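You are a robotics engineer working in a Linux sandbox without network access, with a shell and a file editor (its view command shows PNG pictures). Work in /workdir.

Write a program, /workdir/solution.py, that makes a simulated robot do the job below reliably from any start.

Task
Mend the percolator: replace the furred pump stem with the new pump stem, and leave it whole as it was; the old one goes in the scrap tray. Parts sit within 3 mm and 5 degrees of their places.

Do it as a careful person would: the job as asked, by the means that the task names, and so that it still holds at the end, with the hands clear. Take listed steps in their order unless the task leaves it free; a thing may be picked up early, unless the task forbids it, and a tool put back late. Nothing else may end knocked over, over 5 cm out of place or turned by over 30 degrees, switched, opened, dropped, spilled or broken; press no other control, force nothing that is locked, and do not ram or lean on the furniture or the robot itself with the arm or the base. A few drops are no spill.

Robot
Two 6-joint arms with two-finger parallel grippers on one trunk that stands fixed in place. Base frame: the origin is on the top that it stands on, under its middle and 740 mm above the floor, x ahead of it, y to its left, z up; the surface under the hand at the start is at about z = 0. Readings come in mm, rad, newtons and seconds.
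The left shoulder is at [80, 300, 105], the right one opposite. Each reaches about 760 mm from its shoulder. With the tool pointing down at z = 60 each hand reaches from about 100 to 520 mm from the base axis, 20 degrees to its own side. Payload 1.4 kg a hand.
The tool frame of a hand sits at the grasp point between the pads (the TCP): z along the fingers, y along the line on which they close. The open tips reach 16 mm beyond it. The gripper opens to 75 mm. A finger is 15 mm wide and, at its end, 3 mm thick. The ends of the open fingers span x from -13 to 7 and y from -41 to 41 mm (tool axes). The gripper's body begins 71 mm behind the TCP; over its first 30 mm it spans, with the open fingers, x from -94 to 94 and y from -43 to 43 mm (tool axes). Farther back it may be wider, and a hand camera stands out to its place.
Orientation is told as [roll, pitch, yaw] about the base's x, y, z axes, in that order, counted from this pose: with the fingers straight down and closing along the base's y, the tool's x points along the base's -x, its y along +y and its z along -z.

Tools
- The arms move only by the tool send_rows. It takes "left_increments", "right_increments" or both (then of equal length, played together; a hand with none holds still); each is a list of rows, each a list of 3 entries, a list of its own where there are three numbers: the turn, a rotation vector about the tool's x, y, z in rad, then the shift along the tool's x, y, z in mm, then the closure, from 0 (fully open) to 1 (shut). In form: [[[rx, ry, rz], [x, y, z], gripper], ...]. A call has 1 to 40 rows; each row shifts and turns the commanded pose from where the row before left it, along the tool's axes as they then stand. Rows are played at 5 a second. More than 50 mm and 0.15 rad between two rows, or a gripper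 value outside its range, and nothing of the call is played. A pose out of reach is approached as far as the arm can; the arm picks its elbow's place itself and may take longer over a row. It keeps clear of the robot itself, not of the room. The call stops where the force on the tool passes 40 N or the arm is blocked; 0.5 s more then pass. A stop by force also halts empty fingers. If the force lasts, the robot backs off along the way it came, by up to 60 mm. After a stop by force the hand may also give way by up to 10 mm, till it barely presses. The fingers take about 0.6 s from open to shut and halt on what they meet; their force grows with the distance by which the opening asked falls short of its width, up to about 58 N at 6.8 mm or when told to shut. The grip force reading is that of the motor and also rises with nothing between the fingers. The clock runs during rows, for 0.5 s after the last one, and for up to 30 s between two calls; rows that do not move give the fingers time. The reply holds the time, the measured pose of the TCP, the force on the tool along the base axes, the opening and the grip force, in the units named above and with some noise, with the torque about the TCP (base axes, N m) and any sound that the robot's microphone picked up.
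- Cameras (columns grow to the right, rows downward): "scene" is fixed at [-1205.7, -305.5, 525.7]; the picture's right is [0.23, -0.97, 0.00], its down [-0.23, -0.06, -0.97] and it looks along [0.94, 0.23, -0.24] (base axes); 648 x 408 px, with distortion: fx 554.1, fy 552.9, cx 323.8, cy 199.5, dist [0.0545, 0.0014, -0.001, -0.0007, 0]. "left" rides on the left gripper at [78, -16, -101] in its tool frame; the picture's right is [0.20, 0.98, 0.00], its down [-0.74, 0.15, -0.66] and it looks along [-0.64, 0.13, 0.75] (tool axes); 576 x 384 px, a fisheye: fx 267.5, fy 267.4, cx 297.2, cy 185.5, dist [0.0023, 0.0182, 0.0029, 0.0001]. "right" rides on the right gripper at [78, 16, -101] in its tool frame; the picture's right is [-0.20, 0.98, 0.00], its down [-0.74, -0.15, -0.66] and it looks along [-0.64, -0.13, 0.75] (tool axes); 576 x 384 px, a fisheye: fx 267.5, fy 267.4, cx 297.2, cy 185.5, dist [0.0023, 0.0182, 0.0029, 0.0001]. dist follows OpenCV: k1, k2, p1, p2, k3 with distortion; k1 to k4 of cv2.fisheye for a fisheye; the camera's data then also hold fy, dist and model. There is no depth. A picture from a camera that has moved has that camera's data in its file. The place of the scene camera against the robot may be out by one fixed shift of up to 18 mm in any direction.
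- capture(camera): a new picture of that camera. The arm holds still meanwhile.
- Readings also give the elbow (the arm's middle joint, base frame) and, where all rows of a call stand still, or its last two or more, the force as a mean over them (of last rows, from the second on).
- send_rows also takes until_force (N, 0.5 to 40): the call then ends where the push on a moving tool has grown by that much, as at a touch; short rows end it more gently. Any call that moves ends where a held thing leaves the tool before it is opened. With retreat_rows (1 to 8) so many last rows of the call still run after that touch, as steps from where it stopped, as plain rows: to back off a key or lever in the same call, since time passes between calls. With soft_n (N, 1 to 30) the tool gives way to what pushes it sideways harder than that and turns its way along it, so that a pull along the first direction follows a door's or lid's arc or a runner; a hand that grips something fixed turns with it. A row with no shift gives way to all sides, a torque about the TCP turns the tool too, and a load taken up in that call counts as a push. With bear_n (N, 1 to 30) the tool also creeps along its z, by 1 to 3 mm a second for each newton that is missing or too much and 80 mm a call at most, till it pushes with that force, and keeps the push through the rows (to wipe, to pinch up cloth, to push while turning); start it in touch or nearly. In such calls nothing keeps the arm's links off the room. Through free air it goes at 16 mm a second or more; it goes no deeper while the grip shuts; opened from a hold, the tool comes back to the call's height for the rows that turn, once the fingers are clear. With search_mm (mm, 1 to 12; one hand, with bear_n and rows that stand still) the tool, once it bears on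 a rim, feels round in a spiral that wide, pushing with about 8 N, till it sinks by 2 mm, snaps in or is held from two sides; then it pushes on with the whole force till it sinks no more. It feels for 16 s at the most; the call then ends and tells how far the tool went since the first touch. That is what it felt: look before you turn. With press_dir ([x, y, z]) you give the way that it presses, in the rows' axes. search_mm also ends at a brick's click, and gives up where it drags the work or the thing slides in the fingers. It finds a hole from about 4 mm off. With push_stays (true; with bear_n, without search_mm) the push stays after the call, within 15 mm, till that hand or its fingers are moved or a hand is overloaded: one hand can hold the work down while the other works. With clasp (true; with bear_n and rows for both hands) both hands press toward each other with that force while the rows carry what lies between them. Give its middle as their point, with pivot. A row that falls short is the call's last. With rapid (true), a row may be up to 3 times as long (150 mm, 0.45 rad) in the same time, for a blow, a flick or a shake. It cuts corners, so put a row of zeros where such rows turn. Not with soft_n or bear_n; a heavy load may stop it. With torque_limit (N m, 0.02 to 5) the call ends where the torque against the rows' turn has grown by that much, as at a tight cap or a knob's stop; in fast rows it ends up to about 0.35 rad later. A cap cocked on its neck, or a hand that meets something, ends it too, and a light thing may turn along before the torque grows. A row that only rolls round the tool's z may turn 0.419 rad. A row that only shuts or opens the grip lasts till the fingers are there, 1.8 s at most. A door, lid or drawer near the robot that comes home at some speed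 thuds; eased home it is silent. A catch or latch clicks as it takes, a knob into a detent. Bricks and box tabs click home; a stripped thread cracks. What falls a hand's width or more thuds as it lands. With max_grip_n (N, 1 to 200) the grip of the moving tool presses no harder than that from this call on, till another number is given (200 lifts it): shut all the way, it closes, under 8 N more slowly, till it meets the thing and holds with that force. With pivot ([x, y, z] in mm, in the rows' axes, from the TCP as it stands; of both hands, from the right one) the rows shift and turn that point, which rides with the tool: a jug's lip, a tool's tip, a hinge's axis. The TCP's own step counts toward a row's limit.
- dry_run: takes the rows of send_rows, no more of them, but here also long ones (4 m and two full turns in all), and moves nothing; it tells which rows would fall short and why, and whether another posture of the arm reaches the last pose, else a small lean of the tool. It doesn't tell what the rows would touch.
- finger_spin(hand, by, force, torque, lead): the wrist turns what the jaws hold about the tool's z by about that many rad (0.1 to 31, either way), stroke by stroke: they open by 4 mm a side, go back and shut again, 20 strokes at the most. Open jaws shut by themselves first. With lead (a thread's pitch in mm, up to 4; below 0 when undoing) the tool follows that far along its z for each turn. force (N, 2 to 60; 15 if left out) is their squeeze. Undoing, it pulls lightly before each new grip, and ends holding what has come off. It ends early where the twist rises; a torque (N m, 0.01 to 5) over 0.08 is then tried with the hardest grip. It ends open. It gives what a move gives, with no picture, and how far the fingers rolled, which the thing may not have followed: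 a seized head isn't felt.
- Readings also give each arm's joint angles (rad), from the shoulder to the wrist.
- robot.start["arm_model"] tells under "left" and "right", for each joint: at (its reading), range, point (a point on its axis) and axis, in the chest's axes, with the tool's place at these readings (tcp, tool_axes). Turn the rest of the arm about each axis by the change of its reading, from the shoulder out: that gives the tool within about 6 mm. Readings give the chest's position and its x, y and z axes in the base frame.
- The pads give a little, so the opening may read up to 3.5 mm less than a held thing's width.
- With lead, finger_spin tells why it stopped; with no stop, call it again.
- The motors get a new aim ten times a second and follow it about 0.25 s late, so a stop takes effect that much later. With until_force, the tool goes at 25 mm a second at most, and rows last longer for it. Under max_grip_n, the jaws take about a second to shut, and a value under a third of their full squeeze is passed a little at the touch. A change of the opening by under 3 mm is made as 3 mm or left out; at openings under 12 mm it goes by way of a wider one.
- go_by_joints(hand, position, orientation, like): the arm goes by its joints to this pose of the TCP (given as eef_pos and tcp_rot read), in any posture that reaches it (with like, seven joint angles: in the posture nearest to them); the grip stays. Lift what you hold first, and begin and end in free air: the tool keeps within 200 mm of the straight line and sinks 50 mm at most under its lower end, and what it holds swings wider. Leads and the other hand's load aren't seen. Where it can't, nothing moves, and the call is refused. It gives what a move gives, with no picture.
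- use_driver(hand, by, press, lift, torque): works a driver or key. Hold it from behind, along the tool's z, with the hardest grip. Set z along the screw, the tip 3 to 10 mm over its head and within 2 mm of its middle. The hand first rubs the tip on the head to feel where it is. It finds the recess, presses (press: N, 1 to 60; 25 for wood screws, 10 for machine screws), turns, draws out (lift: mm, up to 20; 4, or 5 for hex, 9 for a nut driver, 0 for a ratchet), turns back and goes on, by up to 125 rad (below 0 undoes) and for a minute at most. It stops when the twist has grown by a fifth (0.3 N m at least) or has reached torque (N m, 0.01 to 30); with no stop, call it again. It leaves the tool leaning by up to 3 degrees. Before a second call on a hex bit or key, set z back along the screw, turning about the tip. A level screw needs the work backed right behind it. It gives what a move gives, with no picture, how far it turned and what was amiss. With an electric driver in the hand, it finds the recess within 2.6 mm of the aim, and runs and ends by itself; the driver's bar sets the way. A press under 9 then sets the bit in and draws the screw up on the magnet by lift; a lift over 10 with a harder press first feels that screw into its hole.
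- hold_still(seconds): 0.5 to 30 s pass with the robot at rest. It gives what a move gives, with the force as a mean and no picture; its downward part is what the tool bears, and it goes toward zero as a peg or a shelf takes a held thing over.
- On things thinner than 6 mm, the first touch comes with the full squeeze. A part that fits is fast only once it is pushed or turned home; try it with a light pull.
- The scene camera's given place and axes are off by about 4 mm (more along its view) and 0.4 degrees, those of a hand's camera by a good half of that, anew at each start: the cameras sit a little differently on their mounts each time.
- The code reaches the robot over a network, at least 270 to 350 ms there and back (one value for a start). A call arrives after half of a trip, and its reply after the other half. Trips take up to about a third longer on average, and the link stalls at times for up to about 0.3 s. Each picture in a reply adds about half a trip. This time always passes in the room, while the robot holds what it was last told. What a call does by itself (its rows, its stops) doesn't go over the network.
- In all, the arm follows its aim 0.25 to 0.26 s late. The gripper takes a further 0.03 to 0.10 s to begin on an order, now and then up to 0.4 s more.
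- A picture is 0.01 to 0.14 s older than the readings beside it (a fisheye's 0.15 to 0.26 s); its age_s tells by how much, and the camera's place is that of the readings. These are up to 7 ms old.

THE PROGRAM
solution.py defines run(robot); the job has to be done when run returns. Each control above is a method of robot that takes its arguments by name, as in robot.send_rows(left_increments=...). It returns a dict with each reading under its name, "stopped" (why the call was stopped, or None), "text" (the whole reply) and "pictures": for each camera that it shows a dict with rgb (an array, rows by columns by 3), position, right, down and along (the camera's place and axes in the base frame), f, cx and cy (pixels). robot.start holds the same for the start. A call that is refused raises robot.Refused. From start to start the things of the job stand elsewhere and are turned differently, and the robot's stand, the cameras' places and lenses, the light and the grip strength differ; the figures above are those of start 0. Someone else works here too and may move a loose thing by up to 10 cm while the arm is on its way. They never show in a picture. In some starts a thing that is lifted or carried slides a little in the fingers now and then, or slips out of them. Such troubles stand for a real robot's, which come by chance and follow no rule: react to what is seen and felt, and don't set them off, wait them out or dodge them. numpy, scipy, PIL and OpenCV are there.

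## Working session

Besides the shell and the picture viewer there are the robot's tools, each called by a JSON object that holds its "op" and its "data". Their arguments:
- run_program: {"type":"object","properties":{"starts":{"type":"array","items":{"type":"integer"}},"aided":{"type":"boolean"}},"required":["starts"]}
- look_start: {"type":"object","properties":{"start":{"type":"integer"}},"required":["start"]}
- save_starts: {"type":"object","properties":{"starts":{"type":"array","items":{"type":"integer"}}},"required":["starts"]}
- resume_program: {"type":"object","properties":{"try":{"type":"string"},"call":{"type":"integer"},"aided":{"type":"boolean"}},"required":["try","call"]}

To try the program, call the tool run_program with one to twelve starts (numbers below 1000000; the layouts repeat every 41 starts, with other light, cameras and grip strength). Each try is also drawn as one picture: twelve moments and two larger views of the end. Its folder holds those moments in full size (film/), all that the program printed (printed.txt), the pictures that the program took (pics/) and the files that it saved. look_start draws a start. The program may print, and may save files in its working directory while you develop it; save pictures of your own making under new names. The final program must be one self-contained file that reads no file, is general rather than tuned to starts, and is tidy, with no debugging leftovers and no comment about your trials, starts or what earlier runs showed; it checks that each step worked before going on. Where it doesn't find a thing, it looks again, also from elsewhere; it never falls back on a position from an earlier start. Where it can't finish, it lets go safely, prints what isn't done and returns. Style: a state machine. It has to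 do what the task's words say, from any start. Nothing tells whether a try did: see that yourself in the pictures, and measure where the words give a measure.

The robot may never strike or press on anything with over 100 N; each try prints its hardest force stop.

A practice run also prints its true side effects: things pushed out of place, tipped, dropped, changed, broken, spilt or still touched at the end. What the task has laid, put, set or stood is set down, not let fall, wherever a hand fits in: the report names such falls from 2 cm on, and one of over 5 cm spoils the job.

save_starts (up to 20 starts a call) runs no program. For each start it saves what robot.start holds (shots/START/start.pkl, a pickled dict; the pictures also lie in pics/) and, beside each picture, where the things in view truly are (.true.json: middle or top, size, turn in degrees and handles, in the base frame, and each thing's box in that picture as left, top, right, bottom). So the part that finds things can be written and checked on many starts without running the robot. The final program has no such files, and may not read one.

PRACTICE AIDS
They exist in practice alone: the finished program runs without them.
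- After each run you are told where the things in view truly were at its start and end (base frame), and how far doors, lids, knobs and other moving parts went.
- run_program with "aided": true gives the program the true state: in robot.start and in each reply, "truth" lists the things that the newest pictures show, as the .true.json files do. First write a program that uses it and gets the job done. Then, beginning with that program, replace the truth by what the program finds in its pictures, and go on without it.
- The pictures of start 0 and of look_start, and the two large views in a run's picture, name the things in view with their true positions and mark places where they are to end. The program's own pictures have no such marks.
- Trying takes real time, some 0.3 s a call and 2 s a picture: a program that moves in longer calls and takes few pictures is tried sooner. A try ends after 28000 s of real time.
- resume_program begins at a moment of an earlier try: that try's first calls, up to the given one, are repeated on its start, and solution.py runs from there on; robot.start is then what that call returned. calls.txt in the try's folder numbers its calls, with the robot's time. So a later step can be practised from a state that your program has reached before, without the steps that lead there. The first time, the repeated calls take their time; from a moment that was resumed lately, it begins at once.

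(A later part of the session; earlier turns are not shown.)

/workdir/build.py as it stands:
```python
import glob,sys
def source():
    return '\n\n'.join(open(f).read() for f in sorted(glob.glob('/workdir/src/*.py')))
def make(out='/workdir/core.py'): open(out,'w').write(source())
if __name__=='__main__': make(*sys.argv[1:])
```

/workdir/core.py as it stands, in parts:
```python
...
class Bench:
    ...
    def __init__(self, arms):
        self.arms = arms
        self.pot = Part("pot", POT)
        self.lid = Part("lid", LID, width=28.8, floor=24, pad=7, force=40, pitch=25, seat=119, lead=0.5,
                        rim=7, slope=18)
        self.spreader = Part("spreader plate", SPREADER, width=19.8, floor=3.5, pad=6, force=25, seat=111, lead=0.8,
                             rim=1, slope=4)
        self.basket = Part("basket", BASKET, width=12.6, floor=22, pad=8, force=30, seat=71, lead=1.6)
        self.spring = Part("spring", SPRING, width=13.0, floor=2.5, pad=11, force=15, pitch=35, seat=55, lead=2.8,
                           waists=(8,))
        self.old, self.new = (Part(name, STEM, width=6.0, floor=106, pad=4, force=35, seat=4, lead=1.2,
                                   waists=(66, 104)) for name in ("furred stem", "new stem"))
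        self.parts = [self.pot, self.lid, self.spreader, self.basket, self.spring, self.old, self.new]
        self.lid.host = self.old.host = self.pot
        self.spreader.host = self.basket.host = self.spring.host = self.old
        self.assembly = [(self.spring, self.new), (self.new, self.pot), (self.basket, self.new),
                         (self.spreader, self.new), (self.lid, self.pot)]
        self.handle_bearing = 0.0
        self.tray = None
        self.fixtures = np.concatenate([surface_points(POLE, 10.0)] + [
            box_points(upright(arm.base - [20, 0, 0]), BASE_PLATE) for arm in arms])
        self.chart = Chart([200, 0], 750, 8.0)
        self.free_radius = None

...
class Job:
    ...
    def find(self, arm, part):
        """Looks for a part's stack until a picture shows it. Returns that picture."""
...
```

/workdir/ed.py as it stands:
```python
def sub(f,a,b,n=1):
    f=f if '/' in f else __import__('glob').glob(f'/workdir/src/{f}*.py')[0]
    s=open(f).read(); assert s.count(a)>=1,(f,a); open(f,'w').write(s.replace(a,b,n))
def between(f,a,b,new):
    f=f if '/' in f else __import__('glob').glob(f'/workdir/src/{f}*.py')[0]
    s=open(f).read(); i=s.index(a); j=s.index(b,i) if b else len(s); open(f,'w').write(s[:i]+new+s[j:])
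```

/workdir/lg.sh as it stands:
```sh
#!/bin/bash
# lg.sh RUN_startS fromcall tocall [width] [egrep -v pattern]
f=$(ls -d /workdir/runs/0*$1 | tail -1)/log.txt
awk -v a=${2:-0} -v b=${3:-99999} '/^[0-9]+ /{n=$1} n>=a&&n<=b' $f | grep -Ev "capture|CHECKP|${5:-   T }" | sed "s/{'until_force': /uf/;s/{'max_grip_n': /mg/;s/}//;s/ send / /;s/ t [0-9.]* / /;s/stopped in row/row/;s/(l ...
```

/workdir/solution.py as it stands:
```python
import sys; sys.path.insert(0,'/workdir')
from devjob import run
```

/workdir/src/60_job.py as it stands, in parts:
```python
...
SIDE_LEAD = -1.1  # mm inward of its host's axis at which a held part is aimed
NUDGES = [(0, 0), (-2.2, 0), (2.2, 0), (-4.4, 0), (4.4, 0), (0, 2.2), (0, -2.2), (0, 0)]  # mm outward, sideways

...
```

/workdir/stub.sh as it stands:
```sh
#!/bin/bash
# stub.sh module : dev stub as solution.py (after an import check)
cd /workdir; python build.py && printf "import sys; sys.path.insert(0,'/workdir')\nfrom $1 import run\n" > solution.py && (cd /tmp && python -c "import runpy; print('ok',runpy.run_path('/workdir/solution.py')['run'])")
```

```bash
cd /workdir && cat > t_rel.py <<'E'
import glob,re,numpy as np,sys,collections
D=collections.defaultdict(list)
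for d in sorted(glob.glob('runs/0*')):
    if int(d[5:8])<int(sys.argv[1]) or 60<=int(d[5:8])<=67: continue
    try: L=open(d+'/log.txt').read()
    except: continue
    if 'survey call' not in L: continue
    for m in re.finditer(r'REL (\w+) out (\S+) side (\S+) pitch (\d+) nudge 0(.*?)\n== (\w+)',L,re.S):
        arm='left' if re.findall(r'== approach call \d+ (\w+)',L[:m.start()])[-1]=='left' else 'right'
        D[m[1]].append((float(m[2]),float(m[3])*(-1 if arm=='left' else 1),m[6]!='back_off',int(d[5:8])))
for k,v in D.items():
    v=np.array(v,float); print(k,len(v),'out %.1f±%.1f side(inward) %.1f±%.1f ok %.2f'%(v[:,0].mean(),v[:,0].std(),v[:,1].mean(),v[:,1].std(),v[:,2].mean()))
    print('  failed:',' '.join('(%.1f,%.1f)'%(a,b) for a,b,o,_ in v if not o))
    for lo,hi in((-9,-3),(-3,-1),(-1,1),(1,3),(3,5),(5,12)):
        s=(v[:,0]>=lo)&(v[:,0]<hi); print('   out',lo,hi,'n',s.sum(),'ok',int(v[s,2].sum()),end=';')
    print()
E
python t_rel.py 30
```

```text
spring 29 out 3.8±2.2 side(inward) -1.0±1.3 ok 0.93
  failed: (-1.3,-2.6) (0.4,-2.0)
   out -9 -3 n 0 ok 0;   out -3 -1 n 1 ok 0;   out -1 1 n 1 ok 0;   out 1 3 n 9 ok 9;   out 3 5 n 8 ok 8;   out 5 12 n 10 ok 10;
new 29 out 1.4±2.2 side(inward) -0.8±1.1 ok 1.00
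  failed: 
   out -9 -3 n 1 ok 1;   out -3 -1 n 2 ok 2;   out -1 1 n 11 ok 11;   out 1 3 n 6 ok 6;   out 3 5 n 9 ok 9;   out 5 12 n 0 ok 0;
basket 29 out 1.1±2.5 side(inward) -1.3±1.5 ok 0.90
  failed: (-0.4,1.2) (-1.1,-0.9) (-2.3,-0.1)
   out -9 -3 n 2 ok 2;   out -3 -1 n 5 ok 3;   out -1 1 n 4 ok 3;   out 1 3 n 11 ok 11;   out 3 5 n 6 ok 6;   out 5 12 n 1 ok 1;
spreader 28 out 0.3±2.3 side(inward) -1.4±1.6 ok 0.93
  failed: (5.9,-5.5) (-2.1,-0.2)
   out -9 -3 n 3 ok 3;   out -3 -1 n 3 ok 2;   out -1 1 n 13 ok 13;   out 1 3 n 6 ok 6;   out 3 5 n 1 ok 1;   out 5 12 n 2 ok 1;
lid 29 out 0.6±1.7 side(inward) -1.0±1.5 ok 1.00
  failed: 
   out -9 -3 n 1 ok 1;   out -3 -1 n 1 ok 1;   out -1 1 n 17 ok 17;   out 1 3 n 8 ok 8;   out 3 5 n 1 ok 1;   out 5 12 n 1 ok 1;
```

```bash
cd /workdir && cat > e_tmp.py <<'E'
from ed import *
sub('60','NUDGES = [(0, 0), (-2.2, 0), (2.2, 0), (-4.4, 0), (4.4, 0), (0, 2.2), (0, -2.2), (0, 0)]  # mm outward, sideways',
 '# Shifts of the aim (mm outward, inward) from one try at a seat to the next.\nNUDGES = [(0, 0), (-2.2, 0), (2.2, 0), (-4.4, 0), (-1.8, -2.8), (-1.8, 2.8), (1.8, -2.8), (1.8, 2.8), (4.4, 0)]')
sub('50','seat=71, lead=1.6','seat=71, lead=0.8')
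sub('50','seat=55, lead=2.8','seat=55, lead=2.2')
sub('50','seat=111, lead=0.8','seat=111, lead=0.4')
E
python e_tmp.py; sed -i 's/(mm outward, inward) from/(mm outward, sideways) from/' src/60_job.py; echo '{}' > conf.json; ./stub.sh devjob
```

```text
ok <function run at 0x7f97ad5b05e0>
```

{"op": "run_program", "data": {"starts": [224,225,226,227,228,229,230,231,232,233,234,235], "aided": true}}

```text
start 224: the program ran to its end; ended at 651 s after 311 calls; force stops 0; side effects: none; picture: runs/072_start224/film.png
truly, at the start (base frame, mm): percolator pot middle [354.0, 175.0, 63.0], turned -76.0 degrees; new pump stem middle [81.0, 116.0, 69.0], turned 46.0 degrees; spreader plate middle [352.0, 181.0, 122.0], turned -76.0 degrees; percolator lid middle [352.0, 181.0, 143.0], turned -76.0 degrees; furred pump stem middle [352.0, 181.0, 73.0], turned -76.0 degrees; perc scrap top [350.0, -150.0, 4.0], turned -90.0 degrees; scrap tray middle [350.0, -150.0, 14.0], turned -90.0 degrees; percolator leaflet middle [607.0, 135.0, 133.0], turned -100.0 degrees; coffee can middle [670.0, -350.0, 70.0], turned -100.0 degrees
truly, at the end (base frame, mm): percolator pot middle [354.0, 178.0, 63.0], turned -78.0 degrees; new pump stem middle [354.0, 184.0, 73.0], turned 110.0 degrees; spreader plate middle [354.0, 183.0, 122.0], turned -88.0 degrees; percolator lid middle [352.0, 184.0, 143.0], turned -75.0 degrees; furred pump stem middle [358.0, -147.0, 73.0], turned -155.0 degrees; perc scrap top [350.0, -150.0, 4.0], turned -90.0 degrees; scrap tray middle [350.0, -150.0, 14.0], turned -90.0 degrees
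The percolator is mended.

start 225: the program ran to its end; ended at 664 s after 297 calls; force stops 0; side effects: none; picture: runs/072_start225/film.png
truly, at the start (base frame, mm): percolator pot middle [338.0, 160.0, 63.0], turned -113.0 degrees; spreader plate middle [340.0, 165.0, 122.0], turned -113.0 degrees; percolator lid middle [340.0, 165.0, 143.0], turned -113.0 degrees; furred pump stem middle [340.0, 165.0, 73.0], turned -113.0 degrees; perc scrap top [350.0, -150.0, 4.0], turned -90.0 degrees; scrap tray middle [350.0, -150.0, 14.0], turned -90.0 degrees; percolator leaflet middle [605.0, 202.0, 133.0], turned -77.0 degrees; coffee can middle [670.0, -350.0, 70.0], turned -100.0 degrees
truly, at the end (base frame, mm): percolator pot middle [335.0, 161.0, 63.0], turned -112.0 degrees; new pump stem middle [338.0, 167.0, 73.0], turned 15.0 degrees; spreader plate middle [339.0, 167.0, 122.0], turned -110.0 degrees; percolator lid middle [337.0, 167.0, 143.0], turned -112.0 degrees; perc scrap top [350.0, -150.0, 4.0], turned -90.0 degrees
The percolator is mended.

start 226: the program ran to its end; ended at 693 s after 309 calls; force stops 0; side effects: none; picture: runs/072_start226/film.png
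truly, at the start (base frame, mm): percolator pot middle [201.0, -2.0, 63.0], turned -102.0 degrees; new pump stem middle [197.0, -179.0, 69.0], turned -125.0 degrees; percolator lid middle [202.0, 4.0, 143.0], turned -102.0 degrees; perc scrap top [400.0, -300.0, 4.0], turned -90.0 degrees; scrap tray middle [400.0, -300.0, 14.0], turned -90.0 degrees; percolator leaflet middle [524.0, 64.0, 133.0], turned -105.0 degrees; coffee can middle [720.0, -500.0, 70.0], turned -100.0 degrees
truly, at the end (base frame, mm): percolator pot middle [202.0, -2.0, 63.0], turned -103.0 degrees; percolator lid middle [204.0, 4.0, 143.0], turned -103.0 degrees; furred pump stem middle [406.0, -306.0, 73.0], turned -84.0 degrees; perc scrap top [400.0, -300.0, 4.0], turned -90.0 degrees; scrap tray middle [400.0, -300.0, 14.0], turned -90.0 degrees
The percolator is mended.

start 227: the program ran to its end; ended at 664 s after 312 calls; force stops 0; side effects: none; picture: runs/072_start227/film.png
truly, at the start (base frame, mm): percolator pot middle [171.0, 67.0, 63.0], turned -164.0 degrees; new pump stem middle [446.0, 69.0, 69.0], turned -155.0 degrees; percolator lid middle [177.0, 69.0, 143.0], turned -164.0 degrees; perc scrap top [334.0, -202.0, 4.0], turned -174.0 degrees; scrap tray middle [334.0, -202.0, 14.0], turned -174.0 degrees; percolator leaflet middle [612.0, 41.0, 133.0], turned -89.0 degrees; coffee can middle [720.0, -400.0, 70.0], turned -100.0 degrees
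truly, at the end (base frame, mm): percolator pot middle [172.0, 72.0, 63.0], turned -167.0 degrees; percolator lid middle [178.0, 73.0, 143.0], turned -167.0 degrees; furred pump stem middle [335.0, -199.0, 73.0], turned -167.0 degrees; perc scrap top [334.0, -202.0, 4.0], turned -174.0 degrees; scrap tray middle [334.0, -202.0, 14.0], turned -174.0 degrees
The percolator is mended.

start 228: the program ran to its end; ended at 711 s after 344 calls; force stops 0; side effects: none; picture: runs/072_start228/film.png
truly, at the start (base frame, mm): percolator pot middle [317.0, 107.0, 63.0], turned -66.0 degrees; percolator lid middle [315.0, 112.0, 143.0], turned -66.0 degrees; perc scrap top [297.0, -110.0, 4.0], turned 175.0 degrees; percolator leaflet middle [584.0, 216.0, 133.0], turned -75.0 degrees; scrap tray middle [297.0, -110.0, 14.0], turned 175.0 degrees; coffee can middle [670.0, -350.0, 70.0], turned -100.0 degrees
truly, at the end (base frame, mm): percolator pot middle [316.0, 108.0, 63.0], turned -67.0 degrees; new pump stem middle [315.0, 114.0, 73.0], turned 122.0 degrees; spreader plate middle [315.0, 114.0, 122.0], turned -60.0 degrees; percolator lid middle [314.0, 113.0, 143.0], turned -51.0 degrees; furred pump stem middle [302.0, -111.0, 73.0], turned -90.0 degrees; perc scrap top [297.0, -110.0, 4.0], turned 175.0 degrees
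align: something slipped from the left hand
The percolator is mended.

start 229: the program ran to its end; ended at 673 s after 307 calls; force stops 0; side effects: none; picture: runs/072_start229/film.png
truly, at the start (base frame, mm): percolator pot middle [253.0, 118.0, 63.0], turned -124.0 degrees; new pump stem middle [246.0, -108.0, 69.0], turned 89.0 degrees; spreader plate middle [256.0, 123.0, 122.0], turned -124.0 degrees; percolator lid middle [256.0, 123.0, 143.0], turned -124.0 degrees; perc scrap top [400.0, -200.0, 4.0], turned -90.0 degrees; scrap tray middle [400.0, -200.0, 14.0], turned -90.0 degrees; percolator leaflet middle [625.0, 120.0, 133.0], turned -84.0 degrees; coffee can middle [720.0, -400.0, 70.0], turned -100.0 degrees
truly, at the end (base frame, mm): percolator pot middle [251.0, 120.0, 63.0], turned -124.0 degrees; spreader plate middle [257.0, 124.0, 122.0], turned -122.0 degrees; percolator lid middle [255.0, 125.0, 143.0], turned -124.0 degrees; furred pump stem middle [402.0, -200.0, 73.0], turned -136.0 degrees; perc scrap top [400.0, -200.0, 4.0], turned -90.0 degrees; scrap tray middle [400.0, -200.0, 14.0], turned -90.0 degrees
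The percolator is mended.

start 230: the program ran to its end; ended at 692 s after 322 calls; force stops 0; side effects: none; picture: runs/072_start230/film.png
truly, at the start (base frame, mm): percolator pot middle [342.0, 122.0, 63.0], turned -151.0 degrees; new pump stem middle [267.0, -113.0, 69.0], turned 12.0 degrees; percolator lid middle [348.0, 125.0, 143.0], turned -151.0 degrees; perc scrap top [400.0, -200.0, 4.0], turned -90.0 degrees; scrap tray middle [400.0, -200.0, 14.0], turned -90.0 degrees; percolator leaflet middle [669.0, 133.0, 133.0], turned -96.0 degrees; coffee can middle [720.0, -400.0, 70.0], turned -100.0 degrees
truly, at the end (base frame, mm): percolator pot middle [344.0, 122.0, 63.0], turned -152.0 degrees; furred pump stem middle [399.0, -198.0, 73.0], turned -173.0 degrees; perc scrap top [400.0, -200.0, 4.0], turned -90.0 degrees; scrap tray middle [400.0, -200.0, 14.0], turned -90.0 degrees
The percolator is mended.

start 231: the program ran to its end; ended at 471 s after 193 calls; force stops 0; side effects: none; picture: runs/072_start231/film.png
truly, at the start (base frame, mm): percolator pot middle [350.0, 108.0, 63.0], turned -157.0 degrees; new pump stem middle [39.0, 105.0, 69.0], turned 107.0 degrees; percolator lid middle [355.0, 111.0, 143.0], turned -157.0 degrees; perc scrap top [177.0, -106.0, 4.0], turned -135.0 degrees; coffee can middle [262.0, -474.0, 70.0], turned -145.0 degrees; scrap tray middle [177.0, -106.0, 14.0], turned -135.0 degrees; percolator leaflet middle [556.0, -18.0, 133.0], turned -143.0 degrees
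truly, at the end (base frame, mm): percolator pot middle [349.0, 110.0, 63.0], turned -158.0 degrees; new pump stem middle [279.0, 138.0, 17.0], turned -42.0 degrees; basket spring middle [440.0, 325.0, 63.0], turned -122.0 degrees; grounds basket middle [338.0, 279.0, 20.0], turned -128.0 degrees; spreader plate middle [230.0, 519.0, 8.0], turned -60.0 degrees; percolator lid middle [353.0, 433.0, 24.0], turned -92.0 degrees; furred pump stem middle [440.0, 326.0, 69.0], turned -122.0 degrees; perc scrap top [177.0, -106.0, 4.0], turned -135.0 degrees; coffee can middle [262.0, -474.0, 70.0], turned -145.0 degrees
lift: something slipped from the left hand
set_down: something slipped from the left hand
set_down: something slipped from the left hand
choose: there is no way to pick up the fallen new stem
choose: there is no way to pick up the fallen new stem
choose: there is no way to pick up the fallen new stem
choose: there is no way to pick up the fallen new stem
choose: there is no way to pick up the fallen new stem
choose: there is no way to pick up the fallen new stem
choose: there is no way to pick up the fallen new stem
choose: there is no way to pick up the fallen new stem
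choose: there is no way to pick up the fallen new stem
choose: there is no way to pick up the fallen new stem
choose: there is no way to pick up the fallen new stem
choose: there is no way to pick up the fallen new stem
Not done: the spring isn't seated on the new stem; the new stem isn't seated on the pot; the basket isn't seated on the new stem; the spreader plate isn't seated on the new stem; the lid isn't seated on the pot; the furred stem isn't in the scrap tray

start 232: the program ran to its end; ended at 645 s after 303 calls; force stops 0; side effects: none; picture: runs/072_start232/film.png
truly, at the start (base frame, mm): percolator pot middle [337.0, 159.0, 63.0], turned -32.0 degrees; new pump stem middle [249.0, -129.0, 69.0], turned 171.0 degrees; spreader plate middle [332.0, 162.0, 122.0], turned -32.0 degrees; percolator lid middle [332.0, 162.0, 143.0], turned -32.0 degrees; furred pump stem middle [332.0, 162.0, 73.0], turned -32.0 degrees; perc scrap top [400.0, -200.0, 4.0], turned -90.0 degrees; scrap tray middle [400.0, -200.0, 14.0], turned -90.0 degrees; percolator leaflet middle [612.0, 183.0, 133.0], turned -79.0 degrees; coffee can middle [720.0, -400.0, 70.0], turned -100.0 degrees
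truly, at the end (base frame, mm): percolator pot middle [338.0, 159.0, 63.0], turned -33.0 degrees; new pump stem middle [335.0, 163.0, 73.0], turned -151.0 degrees; spreader plate middle [336.0, 163.0, 122.0], turned -35.0 degrees; percolator lid middle [333.0, 163.0, 143.0], turned -33.0 degrees; furred pump stem middle [404.0, -199.0, 73.0], turned -92.0 degrees; perc scrap top [400.0, -200.0, 4.0], turned -90.0 degrees; scrap tray middle [400.0, -200.0, 14.0], turned -90.0 degrees
The percolator is mended.

start 233: the program ran to its end; ended at 638 s after 284 calls; force stops 0; side effects: none; picture: runs/072_start233/film.png
truly, at the start (base frame, mm): percolator pot middle [286.0, 56.0, 63.0], turned -84.0 degrees; new pump stem middle [226.0, -169.0, 69.0], turned 87.0 degrees; percolator lid middle [285.0, 62.0, 143.0], turned -84.0 degrees; perc scrap top [400.0, -300.0, 4.0], turned -90.0 degrees; scrap tray middle [400.0, -300.0, 14.0], turned -90.0 degrees; percolator leaflet middle [635.0, 153.0, 133.0], turned -86.0 degrees; coffee can middle [720.0, -500.0, 70.0], turned -100.0 degrees
truly, at the end (base frame, mm): percolator pot middle [286.0, 58.0, 63.0], turned -84.0 degrees; new pump stem middle [287.0, 64.0, 73.0], turned 113.0 degrees; spreader plate middle [287.0, 64.0, 122.0], turned -70.0 degrees; percolator lid middle [285.0, 64.0, 143.0], turned -85.0 degrees; furred pump stem middle [401.0, -302.0, 73.0], turned -140.0 degrees; perc scrap top [400.0, -300.0, 4.0], turned -90.0 degrees; scrap tray middle [400.0, -300.0, 14.0], turned -90.0 degrees
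set_down: something slipped from the left hand
The percolator is mended.

start 234: the program ran to its end; ended at 630 s after 297 calls; force stops 0; side effects: none; picture: runs/072_start234/film.png
truly, at the start (base frame, mm): new pump stem middle [365.0, 101.0, 69.0], turned -103.0 degrees; perc scrap top [400.0, -300.0, 4.0], turned -90.0 degrees; scrap tray middle [400.0, -300.0, 14.0], turned -90.0 degrees; percolator leaflet middle [632.0, -21.0, 133.0], turned -79.0 degrees; coffee can middle [720.0, -500.0, 70.0], turned -100.0 degrees
truly, at the end (base frame, mm): percolator pot middle [210.0, 21.0, 63.0], turned -67.0 degrees; new pump stem middle [207.0, 25.0, 73.0], turned -133.0 degrees; spreader plate middle [208.0, 25.0, 122.0], turned -67.0 degrees; percolator lid middle [208.0, 26.0, 143.0], turned -67.0 degrees; furred pump stem middle [397.0, -307.0, 73.0], turned -27.0 degrees; perc scrap top [400.0, -300.0, 4.0], turned -90.0 degrees; scrap tray middle [400.0, -300.0, 14.0], turned -90.0 degrees
The percolator is mended.

start 235: the program ran to its end; ended at 710 s after 327 calls; force stops 0; side effects: none; picture: runs/072_start235/film.png
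truly, at the start (base frame, mm): percolator pot middle [277.0, 53.0, 63.0], turned -88.0 degrees; new pump stem middle [223.0, -289.0, 69.0], turned -114.0 degrees; percolator lid middle [277.0, 59.0, 143.0], turned -88.0 degrees; perc scrap top [400.0, -300.0, 4.0], turned -90.0 degrees; scrap tray middle [400.0, -300.0, 14.0], turned -90.0 degrees; percolator leaflet middle [513.0, 188.0, 133.0], turned -84.0 degrees; coffee can middle [720.0, -500.0, 70.0], turned -100.0 degrees
truly, at the end (base frame, mm): percolator pot middle [278.0, 53.0, 63.0], turned -89.0 degrees; new pump stem middle [277.0, 60.0, 73.0], turned -30.0 degrees; spreader plate middle [278.0, 61.0, 122.0], turned -89.0 degrees; percolator lid middle [278.0, 59.0, 143.0], turned -89.0 degrees; furred pump stem middle [405.0, -305.0, 73.0], turned 169.0 degrees; perc scrap top [400.0, -300.0, 4.0], turned -90.0 degrees; scrap tray middle [400.0, -300.0, 14.0], turned -90.0 degrees
The percolator is mended.
```

```bash
cd /workdir && ./lg.sh 72_start231 1 1000 170 "send|XXX" | grep -vE "^   T " | tail -62
```

```text
== recover call 159
== choose call 160
== seek call 160
   sight new stem reach 450 - | true ([279.0,138.0,17.0],101)
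   sight new stem reach 450 [275.2 133.6  15. ] yaw 46 lean 101 | true ([279.0,138.0,17.0],101)
   sight new stem reach 30 - | true ([279.0,138.0,17.0],101)
   sight new stem reach 30 - | true ([279.0,138.0,17.0],101)
   ?? command off 0.3 deg,lag [2.1 2.4 5.4]
   sight new stem reach 450 [283.5 140.   14. ] yaw 47 lean 103 | true ([279.0,138.0,17.0],101)
   sight new stem reach 30 [278.9 141.3  13.1] yaw 45 lean 102 | true ([279.0,138.0,17.0],101)
== choose call 174
== approach call 174 left furred stem -> [439.  326.5   0. ] pitch 30  swings [0. 0.]
   search_s STEM [121.9  38.5   2.9] lean [0. 0.] q 0.87 err [-0.1  3.5  2.9] tilt 0
== grasp call 176
   fit_stan STEM [123.1  35.3  -1.1] lean [0.9 0.4] q 0.79 err [ 1.1  0.3 -1.1] tilt 0
== lift call 182
   fit_held STEM [122.5  35.7  36.3] lean [-0.4  0.7] q 0.85 err [2.5 0.7 2.3] tilt 1
== set_down call 184
   fit_held STEM [437.4 326.5  45.9] lean [0.3 0.1] q 0.89 err [-0.6  0.5 -5.1] tilt 1
   feel short 16.2
== release call 188
== check call 190
   search_s STEM [435.  327.1  -2.3] lean [0. 0.] q 0.89 err [-5.   1.1 -2.3] tilt 0
== choose call 192
!!  choose Trouble('there is no way to pick up the fallen new stem')
== recover call 192
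== choose call 192
!!  choose Trouble('there is no way to pick up the fallen new stem')
== recover call 192
== choose call 192
!!  choose Trouble('there is no way to pick up the fallen new stem')
== recover call 192
== choose call 192
!!  choose Trouble('there is no way to pick up the fallen new stem')
== recover call 192
== choose call 192
!!  choose Trouble('there is no way to pick up the fallen new stem')
== recover call 192
== choose call 192
!!  choose Trouble('there is no way to pick up the fallen new stem')
== recover call 192
== choose call 192
!!  choose Trouble('there is no way to pick up the fallen new stem')
== recover call 192
== choose call 192
!!  choose Trouble('there is no way to pick up the fallen new stem')
== recover call 192
== choose call 192
!!  choose Trouble('there is no way to pick up the fallen new stem')
== recover call 192
== choose call 192
!!  choose Trouble('there is no way to pick up the fallen new stem')
== recover call 192
== choose call 192
!!  choose Trouble('there is no way to pick up the fallen new stem')
== recover call 192
== choose call 192
!!  choose Trouble('there is no way to pick up the fallen new stem')
== recover call 192
== choose call 192
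== finish call 192
END 193 471.0
```

View /workdir/runs/072_start231/film.png

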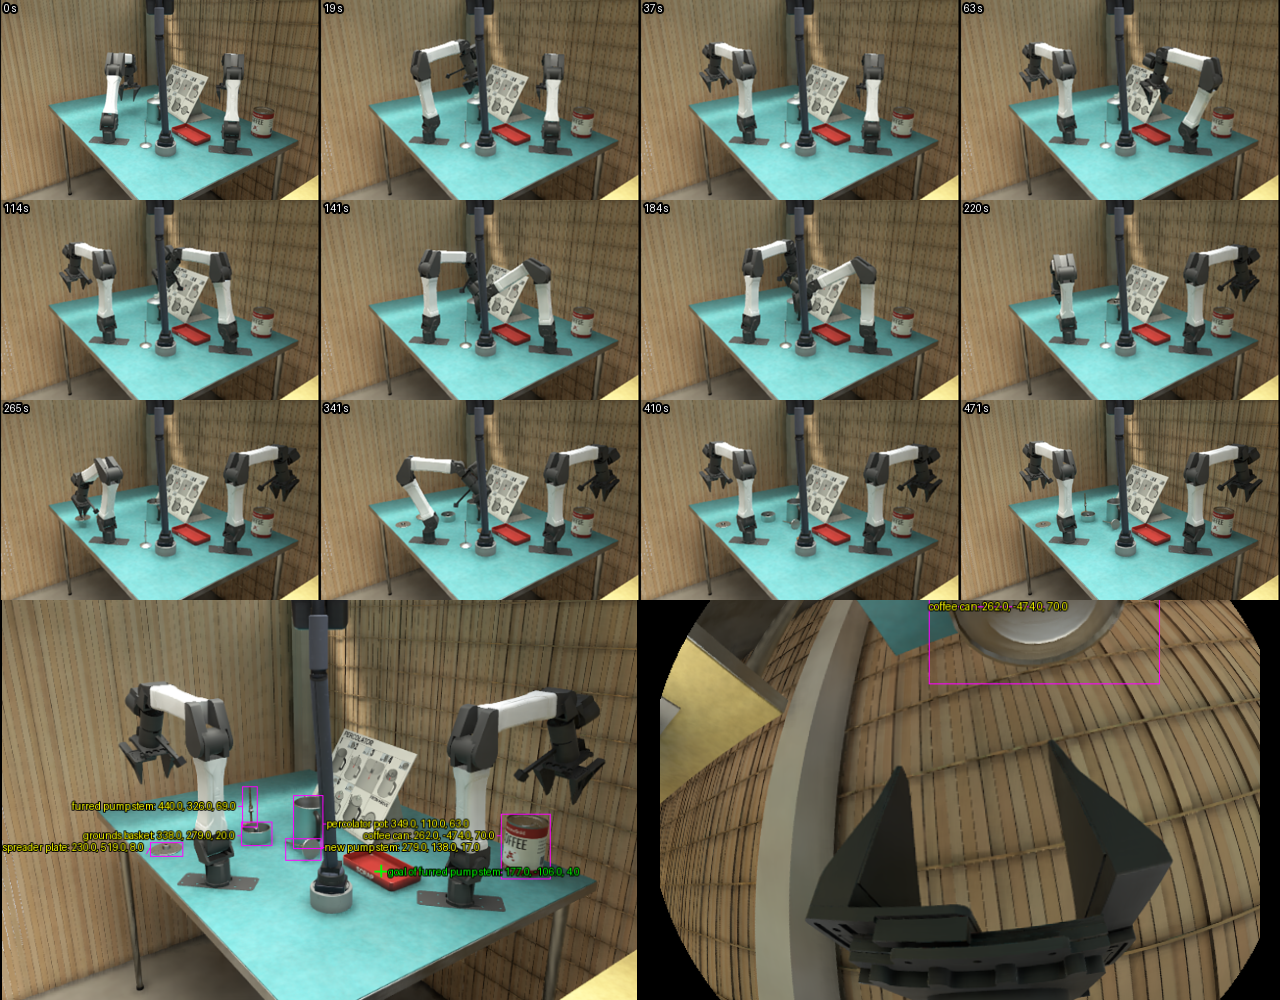

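```bash
cd /workdir && cat > t_sl.py <<'E'
import glob,re,numpy as np
n=0
for d in sorted(glob.glob('runs/0*')):
    try: L=open(d+'/log.txt').read()
    except: continue
    if 'survey call' not in L or 'END' not in L: continue
    n+=1
    for m in re.finditer(r"!!\s+(\w+) Slipped",L):
        a=re.findall(r'== (?:approach|reach_handle) call \d+ (\w+) (.*?) ->',L[:m.start()])[-1]
        key={'lid':'percolid','spreader plate':'spreaplat','basket':'grounbask','spring':'baskespri','new stem':'newstem','furred stem':'furrestem'}[a[1]]
        rest=L[m.end():]; k=rest.find('== approach'); T=[l for l in rest[:k if k>0 else None].split('\n') if l.startswith('   T ')]
        if not T: print(d[5:],m[1],a); continue
        g=lambda key:re.search(key+r' \[(.*?), (.*?)\] \[(.*?)\] (t\d+)',T[-1])
        p,q=g(key),g('percopot')
        print(d[5:],m[1],a[1],p and (p[3],p[4],'d %.0f'%np.hypot(float(p[1])-float(q[1]),float(p[2])-float(q[2]))))
print(n)
E
python t_sl.py; cat src/40_room.py
```

```text
024_start13 align spreader plate ('0.0, 15.0', 't0', 'd 446')
025_start7 set_down lid ('0.0, 47.0', 't0', 'd 388')
027_start19 align spring ('-3.0, 16.0', 't90', 'd 265')
027_start24 align basket ('0.0, 40.0', 't0', 'd 218')
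027_start25 set_down spreader plate ('0.0, 15.0', 't0', 'd 175')
027_start29 set_down spreader plate ('0.0, 15.0', 't0', 'd 381')
027_start31 grasp spreader plate ('115.0, 130.0', 't0', 'd 5')
027_start31 grasp spreader plate ('115.0, 130.0', 't0', 'd 7')
031_start27 align lid ('0.0, 47.0', 't0', 'd 172')
031_start32 set_down lid ('0.0, 47.0', 't0', 'd 241')
031_start33 set_down spreader plate ('0.0, 15.0', 't0', 'd 382')
031_start33 align spring ('4.0, 20.0', 't0', 'd 7')
041_start44 align lid ('0.0, 47.0', 't0', 'd 234')
041_start66 align spring ('0.0, 16.0', 't0', 'd 158')
041_start74 set_down lid ('0.0, 47.0', 't0', 'd 301')
041_start74 set_down lid ('0.0, 47.0', 't0', 'd 216')
045_start109 set_down lid ('-36.0, 85.0', 't138', 'd 141')
045_start115 align basket ('0.0, 40.0', 't0', 'd 504')
045_start115 align lid ('0.0, 47.0', 't0', 'd 387')
045_start93 align spreader plate ('0.0, 15.0', 't180', 'd 158')
069_start202 align basket ('0.0, 40.0', 't0', 'd 274')
069_start213 align lid ('0.0, 47.0', 't0', 'd 509')
069_start218 align lid ('0.0, 47.0', 't0', 'd 305')
072_start228 align lid ('0.0, 47.0', 't0', 'd 319')
072_start231 lift lid ('0.0, 47.0', 't0', 'd 323')
072_start231 set_down lid ('0.0, 47.0', 't0', 'd 323')
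072_start231 set_down new stem ('-32.0, 65.0', 't101', 'd 75')
072_start233 set_down lid ('0.0, 47.0', 't0', 'd 301')
87
def surface_points(profile, spacing=6.0):
    """Points on the surface that a line of (radius, height) corners sweeps round the z axis."""
    points = []
    for a, b in zip(profile, profile[1:]):
        for r, z in np.linspace(a, b, int(np.hypot(b[0] - a[0], b[1] - a[1]) / spacing) + 2):
            angles = np.linspace(0, 2 * np.pi, int(2 * np.pi * r / spacing) + 1, endpoint=False)
            points.append(np.stack([r * np.cos(angles), r * np.sin(angles), np.full(len(angles), z)], axis=1))
    return np.concatenate(points)


def arm_balls(arm, q, width):
    """Middles (for each row of joint angles) and radii of balls that cover an arm, the fingers first."""
    p, R, joints, _ = arm.chain.frames(q)
    fingers = [FINGER_BALLS * [1, side, 1, 1] + [0, side * width / 2, 0, 0] for side in (-1, 1)]
    hand = np.concatenate(fingers + [HAND_BALLS])
    shares = np.linspace(0, 1, 7)[:, None]
    links = [joints[:, j, None] + shares * (joints[:, j + 1] - joints[:, j])[:, None] for j in (1, 2)]
    middles = np.concatenate([p[:, None] + hand[:, :3] @ R.transpose(0, 2, 1), joints[:, 4:5], *links], axis=1)
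    return middles + arm.chain.shift, np.concatenate([hand[:, 3], np.full(15, 38.0)])


class Space:
    """Tells how freely an arm, and what it holds, passes between the things round it."""

    WIDE = 25.0  # mm of clearance that need no bettering

    def __init__(self, arm, width, other, other_pose, points, near=(), held=None):
        """points are obstacles; near are those that the fingers and the held thing may touch."""
        self.arm, self.width, self.held = arm, width, held
        self.far_tree = cKDTree(points)
        self.near_tree = cKDTree(near) if len(near) else None
        q = other.chain.solve([other_pose])[0]
        middles, self.other_radii = arm_balls(other, q + other.chain.slack(q), other.width)
        self.other_middles = middles[0]
        self.other_radii[-14:-7] += 25  # the robot keeps wide of an upper arm

    def margins(self, poses):
        """The clearance in mm and the room of the joints in rad at each pose."""
        chain = self.arm.chain
        q, room = chain.solve(poses)
        middles, radii = arm_balls(self.arm, q + chain.slack(q), self.width)
        body = np.arange(len(radii)) >= 2 * len(FINGER_BALLS)
        clear = self.gaps(self.far_tree, middles, radii)
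        clear = np.minimum(clear, (middles[:, body, 2] - radii[body]).min(axis=1))
        if self.near_tree is not None:
            clear = np.minimum(clear, self.gaps(self.near_tree, middles[:, body], radii[body]))
        camera = 2 * len(FINGER_BALLS) + len(HAND_BALLS) - 1
        own = np.linalg.norm(middles[:, camera, None] - middles[:, -14:], axis=2).min(axis=1) - radii[camera] - 38
        clear = np.minimum(clear, own + 6)
        if self.held is not None:
            points = np.array([pose.to_world(self.held) for pose in poses])
            clear = np.minimum(clear, self.gaps(self.far_tree, points, np.zeros(len(self.held))))
            clear = np.minimum(clear, points[..., 2].min(axis=1))
            middles = np.concatenate([middles, points[:, ::4]], axis=1)
            radii = np.concatenate([radii, np.full(len(self.held[::4]), 5.0)])
        apart = np.linalg.norm(middles[:, :, None] - self.other_middles, axis=3) - radii[:, None] - self.other_radii
        return np.minimum(clear, apart.min(axis=(1, 2)) - 8), room

    @staticmethod
    def gaps(tree, middles, radii):
        return (np.minimum(tree.query(middles, distance_upper_bound=80)[0], 80) - radii).min(axis=1)

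    def ease(self, choices):
        """For each list of poses, the least clearance, lessened where a joint is near its end."""
        poses = [pose for poses in choices for pose in poses]
        clear, room = np.hstack([self.margins(poses[batch]) for batch in batches(len(poses), 120)])
        ease = np.minimum(np.minimum(clear, self.WIDE), np.where(room > 0.03, room * 150, -50))
        return np.array([part.min() for part in np.split(ease, np.cumsum([len(c) for c in choices])[:-1])])

    def arc(self, a, b):
        """Poses from a to b, swinging round the arm's base."""
        base = self.arm.base
        angles = [self.arm.outward(a.p), self.arm.outward(b.p)]
        ends = [Pose(turn([0, 0, -angle]) @ (end.p - base), turn([0, 0, -angle]) @ end.R)
                for angle, end in zip(angles, (a, b))]
        way = length(ends[1].p - ends[0].p) + abs(angles[1] - angles[0]) * max(ends[0].p[0], ends[1].p[0])
        count = int(max(1, np.ceil(way / 22), np.ceil(a.angle_to(b) / 0.1)))
        return [Pose(base, turn([0, 0, angles[0] + share * (angles[1] - angles[0])])) * ends[0].towards(ends[1], share)
                for share in np.arange(1, count) / count] + [b]

    def detours(self, start, goal):
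        """Corners of ways from start to goal. A part that is carried upright stays so."""
        yield [goal]
        steady = self.held is not None and max(start.R[2, 0], goal.R[2, 0]) < -0.01
        lowest = max(start.p[2], goal.p[2])
        for z in [lowest] + [z for z in range(80, 380, 30) if z > lowest + 10]:
            tops = [Pose(at_height(end.p, z), end.R) for end in (start, goal)]
            yield [*tops, goal]
            yield [Pose(at_height(start.p, z), start.R if steady else goal.R), goal]
            for radius in (190, 250, 320, 400):
                moved = []
                for top in tops:
                    angle = self.arm.outward(top.p)
                    swing = bearing(-top.R[:, 0] * [1, 1, 0] + top.R[:, 2] * [1, 1, 0])
                    axes = turn([0, 0, angle - swing]) @ top.R if steady else pointing(angle, max(20, z / 8))
                    moved.append(Pose(at_height(self.arm.base + radius * heading(angle), z), axes))
                yield [*moved, goal]
                yield [tops[0], *moved, tops[1], goal]
                yield [tops[0].towards(start, 0.6), *moved, tops[1].towards(goal, 0.6), goal]

    def route(self, start, goal, shunned=None):
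        """Poses along the shortest way that is clear, or else along the clearest, or None.

        If it can, the way doesn't lead over the point shunned.
        """
        def way_length(corners):
            return sum(length(b.p - a.p) + 40 * a.angle_to(b) for a, b in zip([start] + corners, corners))

        at_ends, (start_room, _) = self.margins([start, goal])
        at_ends, least_room = np.minimum(at_ends, self.WIDE) - 2, min(0.02, start_room - 0.02)
        best, best_lack = None, np.inf
        for corners in sorted(self.detours(start, goal), key=way_length):
            poses = [pose for a, b in zip([start] + corners, corners) for pose in self.arc(a, b)]
            clear, room = self.margins(poses)
            places = np.array([pose.p for pose in poses])
            from_ends = np.linalg.norm(places[:, None] - [start.p, goal.p], axis=2)
            wanted = np.minimum((at_ends + 0.15 * from_ends).min(axis=1), self.WIDE - 3)
            lack = np.max(wanted - clear)
            if shunned is not None:
                off = np.linalg.norm(np.vstack([places, [start.p, goal.p]])[:, :2] - shunned[:2], axis=1)
                lack = max(lack, 0.12 * (min(115, *off[-2:] - 5) - off.min()))
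            if room.min() > least_room and np.all(clear > np.minimum(wanted, 6)) and lack < best_lack:
                best, best_lack = poses, lack
                if lack <= 0:
                    break
        return best


def box_points(pose, size, spacing=10.0):
    """Points on the top of a box that stands at pose."""
    x, y = np.meshgrid(span(size[0] / 2, spacing), span(size[1] / 2, spacing))
    return pose.to_world(np.stack([x.ravel(), y.ravel(), np.full(x.size, size[2])], axis=1))
```

```bash
cd /workdir && sed -n 110,230p src/50_bench.py
```

```text
    def bar_middles(self, line):
        """Points along the middle of the pot's handle or spout."""
        return self.pot.pose.p + line[:, :1] * heading(self.handle_bearing) + line[:, 1:] * UP

    def bar_points(self, line):
        return (self.bar_middles(line)[:, None] + 7.5 * np.vstack([np.eye(3), -np.eye(3)])).reshape(-1, 3)

    def points(self, parts, handle=True):
        clouds = [np.zeros((0, 3))] + [part.pose.to_world(part.surface) for part in parts]
        if self.pot in parts:
            clouds += [self.bar_points(SPOUT)] + [self.bar_points(HANDLE)] * handle
        return np.concatenate(clouds)

    def obstacles(self, without=(), handle=True):
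        clouds = [self.fixtures, self.points(self.known(without), handle)]
        return np.concatenate(clouds + ([box_points(self.tray, TRAY_SIZE)] if self.tray else []))

    def space(self, arm, width=75.0, near=(), gone=(), held=None, other_pose=None):
        """The room for an arm, whose fingers may touch the parts near; the parts gone are out of the way."""
        other = self.other(arm)
        near = [part for part in near if part not in gone]
        obstacles = self.obstacles([*near, *gone])
        return Space(arm, width, other, other_pose or other.aim, obstacles, self.points(near), held)

    def map_table(self, pictures, cloud):
        """Notes where the table is bare. Where it isn't, all is taken to be as tall as the features near by."""
        bare = bare_table(self.chart, pictures, self.screens())
        bare |= ~ndimage.binary_opening(~bare, np.ones((3, 3)))
        self.free_radius = ndimage.distance_transform_edt(bare) * self.chart.cell
        known = self.obstacles()
        cloud = cloud[(cloud[:, 2] > 12) & (cloud[:, 2] < 300) & (cKDTree(known).query(cloud)[0] > 25)]
        cells = self.chart.points[::2, ::2][~bare[::2, ::2]]
        clouds = [self.fixtures, cloud]
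        for cell in cells[cKDTree(known[:, :2]).query(cells[:, :2])[0] > 35]:
            apart = np.linalg.norm(cloud[:, :2] - cell[:2], axis=1)
            if np.sum(apart < 130) >= 4:
                top = np.percentile(cloud[apart < 220, 2], 95) + 45
                clouds.append(cell + np.arange(top, 0, -22)[:, None] * UP)
        self.fixtures = np.concatenate(clouds)

    def free_spots(self, part, arm):
        """Places on the table in easy reach of the arm, where the part is in the way of nothing."""
        spots = np.array([arm.spot(angle, radius, 0) for angle in range(-60, 91, 8) for radius in (275, 310, 345, 380)])
        room = self.free_radius[self.chart.cell_of(spots)] - 10
        lanes = [other.pose.p + back * unit(arm.base - other.pose.p)
                 for other in self.known([part]) if other.host is None for back in range(0, 171, 10)]
        room = np.minimum(room, cKDTree(np.array(lanes)[:, :2]).query(spots[:, :2])[0] - 35)
        room = np.minimum(room, cKDTree(self.obstacles(self.with_riders(part))[:, :2]).query(spots[:, :2])[0] - 15)
        for other in self.known([part]):
            if other.fallen:
                room = np.minimum(room, np.linalg.norm(spots - other.pose.p, axis=1) - 170)
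        return spots[room > part.shape.radius + 20]

    def open_table(self, chart, part):
        """Which cells of a chart are bare table, save for this part."""
        obstacles = cKDTree(self.obstacles(self.with_riders(part))[:, :2])
        gaps = obstacles.query(chart.points[..., :2], distance_upper_bound=9)[0]
        return (self.free_radius[self.chart.cell_of(chart.points)] > 0) & (gaps > 8)

    def taken(self, part):
        """Shapes and poses of the other things that stand on the table."""
        return [(other.shape, other.pose) for other in self.known([part])
                if other.host is None and other.pose.p[2] < 15]

    def sight(self, part, centre, reach, picture):
        """The pose in which a picture shows a part standing or lying on the table near centre, or None."""
        screens, finds = self.screens(self.with_riders(part)), []
        if part.shape is not SPRING:
            found = search_standing(part.shape, [0], centre, reach, [picture], screens, self.taken(part), 0.02)
            finds.append(found[:2])
        chart = Chart(centre, reach + 80, 3.0)
        free = self.open_table(chart, part) & (np.linalg.norm(chart.points - at_height(centre, 0), axis=-1) < reach)
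        screens += [(BEAD, upright(middle)) for middle in self.bar_middles(np.vstack([HANDLE, SPOUT]))]
        if part.waists:
            finds.append((search_spring if part.shape is SPRING else search_toppled)(chart, free, picture, screens))
        elif part.rim:
            finds.append(search_overturned(part.shape, chart, free, picture, screens))
        finds = [(share * len(visible_edges(part.shape, pose, picture, screens)[0]), pose)
                 for pose, share in finds if share > FOUND + 0.05]
        return max(finds, key=lambda find: find[0], default=(0, None))[1]

    def block(self, spot):
        """Notes that something unseen is in the way at a spot on the table."""
        self.fixtures = np.concatenate([self.fixtures, surface_points([(20, 0), (20, 20)], 10.0) + spot])


def view_poses(space, point, near_pitch, screens):
    """Poses above all things from which the camera of the space's arm shows the point, the best first."""
    arm, poses, costs = space.arm, [], []
    for pitch, z, swing, ahead in itertools.product(range(0, 61, 10), (185, 215, 245), (0, -30, 30, -60, 60),
                                                    (18, 11, 25)):
        yaw = arm.outward(point) + np.radians(swing)
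        eye = pointing(yaw, pitch) @ arm.mount.p
        rise = z + eye[2] - point[2]
        if z > point[2] + 50:
            away = rise * np.tan(np.radians(pitch + ahead))
            poses.append(Pose(at_height(point - away * heading(yaw) - eye, z), pointing(yaw, pitch)))
            costs.append(0.04 * np.hypot(away, rise) + 0.1 * abs(swing) + 0.1 * abs(pitch - near_pitch)
                         + 1.5 * abs(ahead - 18) + 0.3 * max(point[2] + 75 - z, 0))
    ease = space.ease([[pose] for pose in poses])
    around = point + 25 * np.array([heading(angle) for angle in np.arange(6) * np.pi / 3])
    screened = []
    for i in np.argsort(costs - ease):
        eye = (poses[i] * arm.mount).p
        if ease[i] > 8:
            hidden = max([shape.hides(at.to_local(around), at.to_local(eye)).sum() for shape, at in screens], default=0)
            if hidden < 2:
                yield poses[i]
            else:
                screened.append((hidden, len(screened), poses[i]))
    yield from (pose for _, _, pose in sorted(screened))
```

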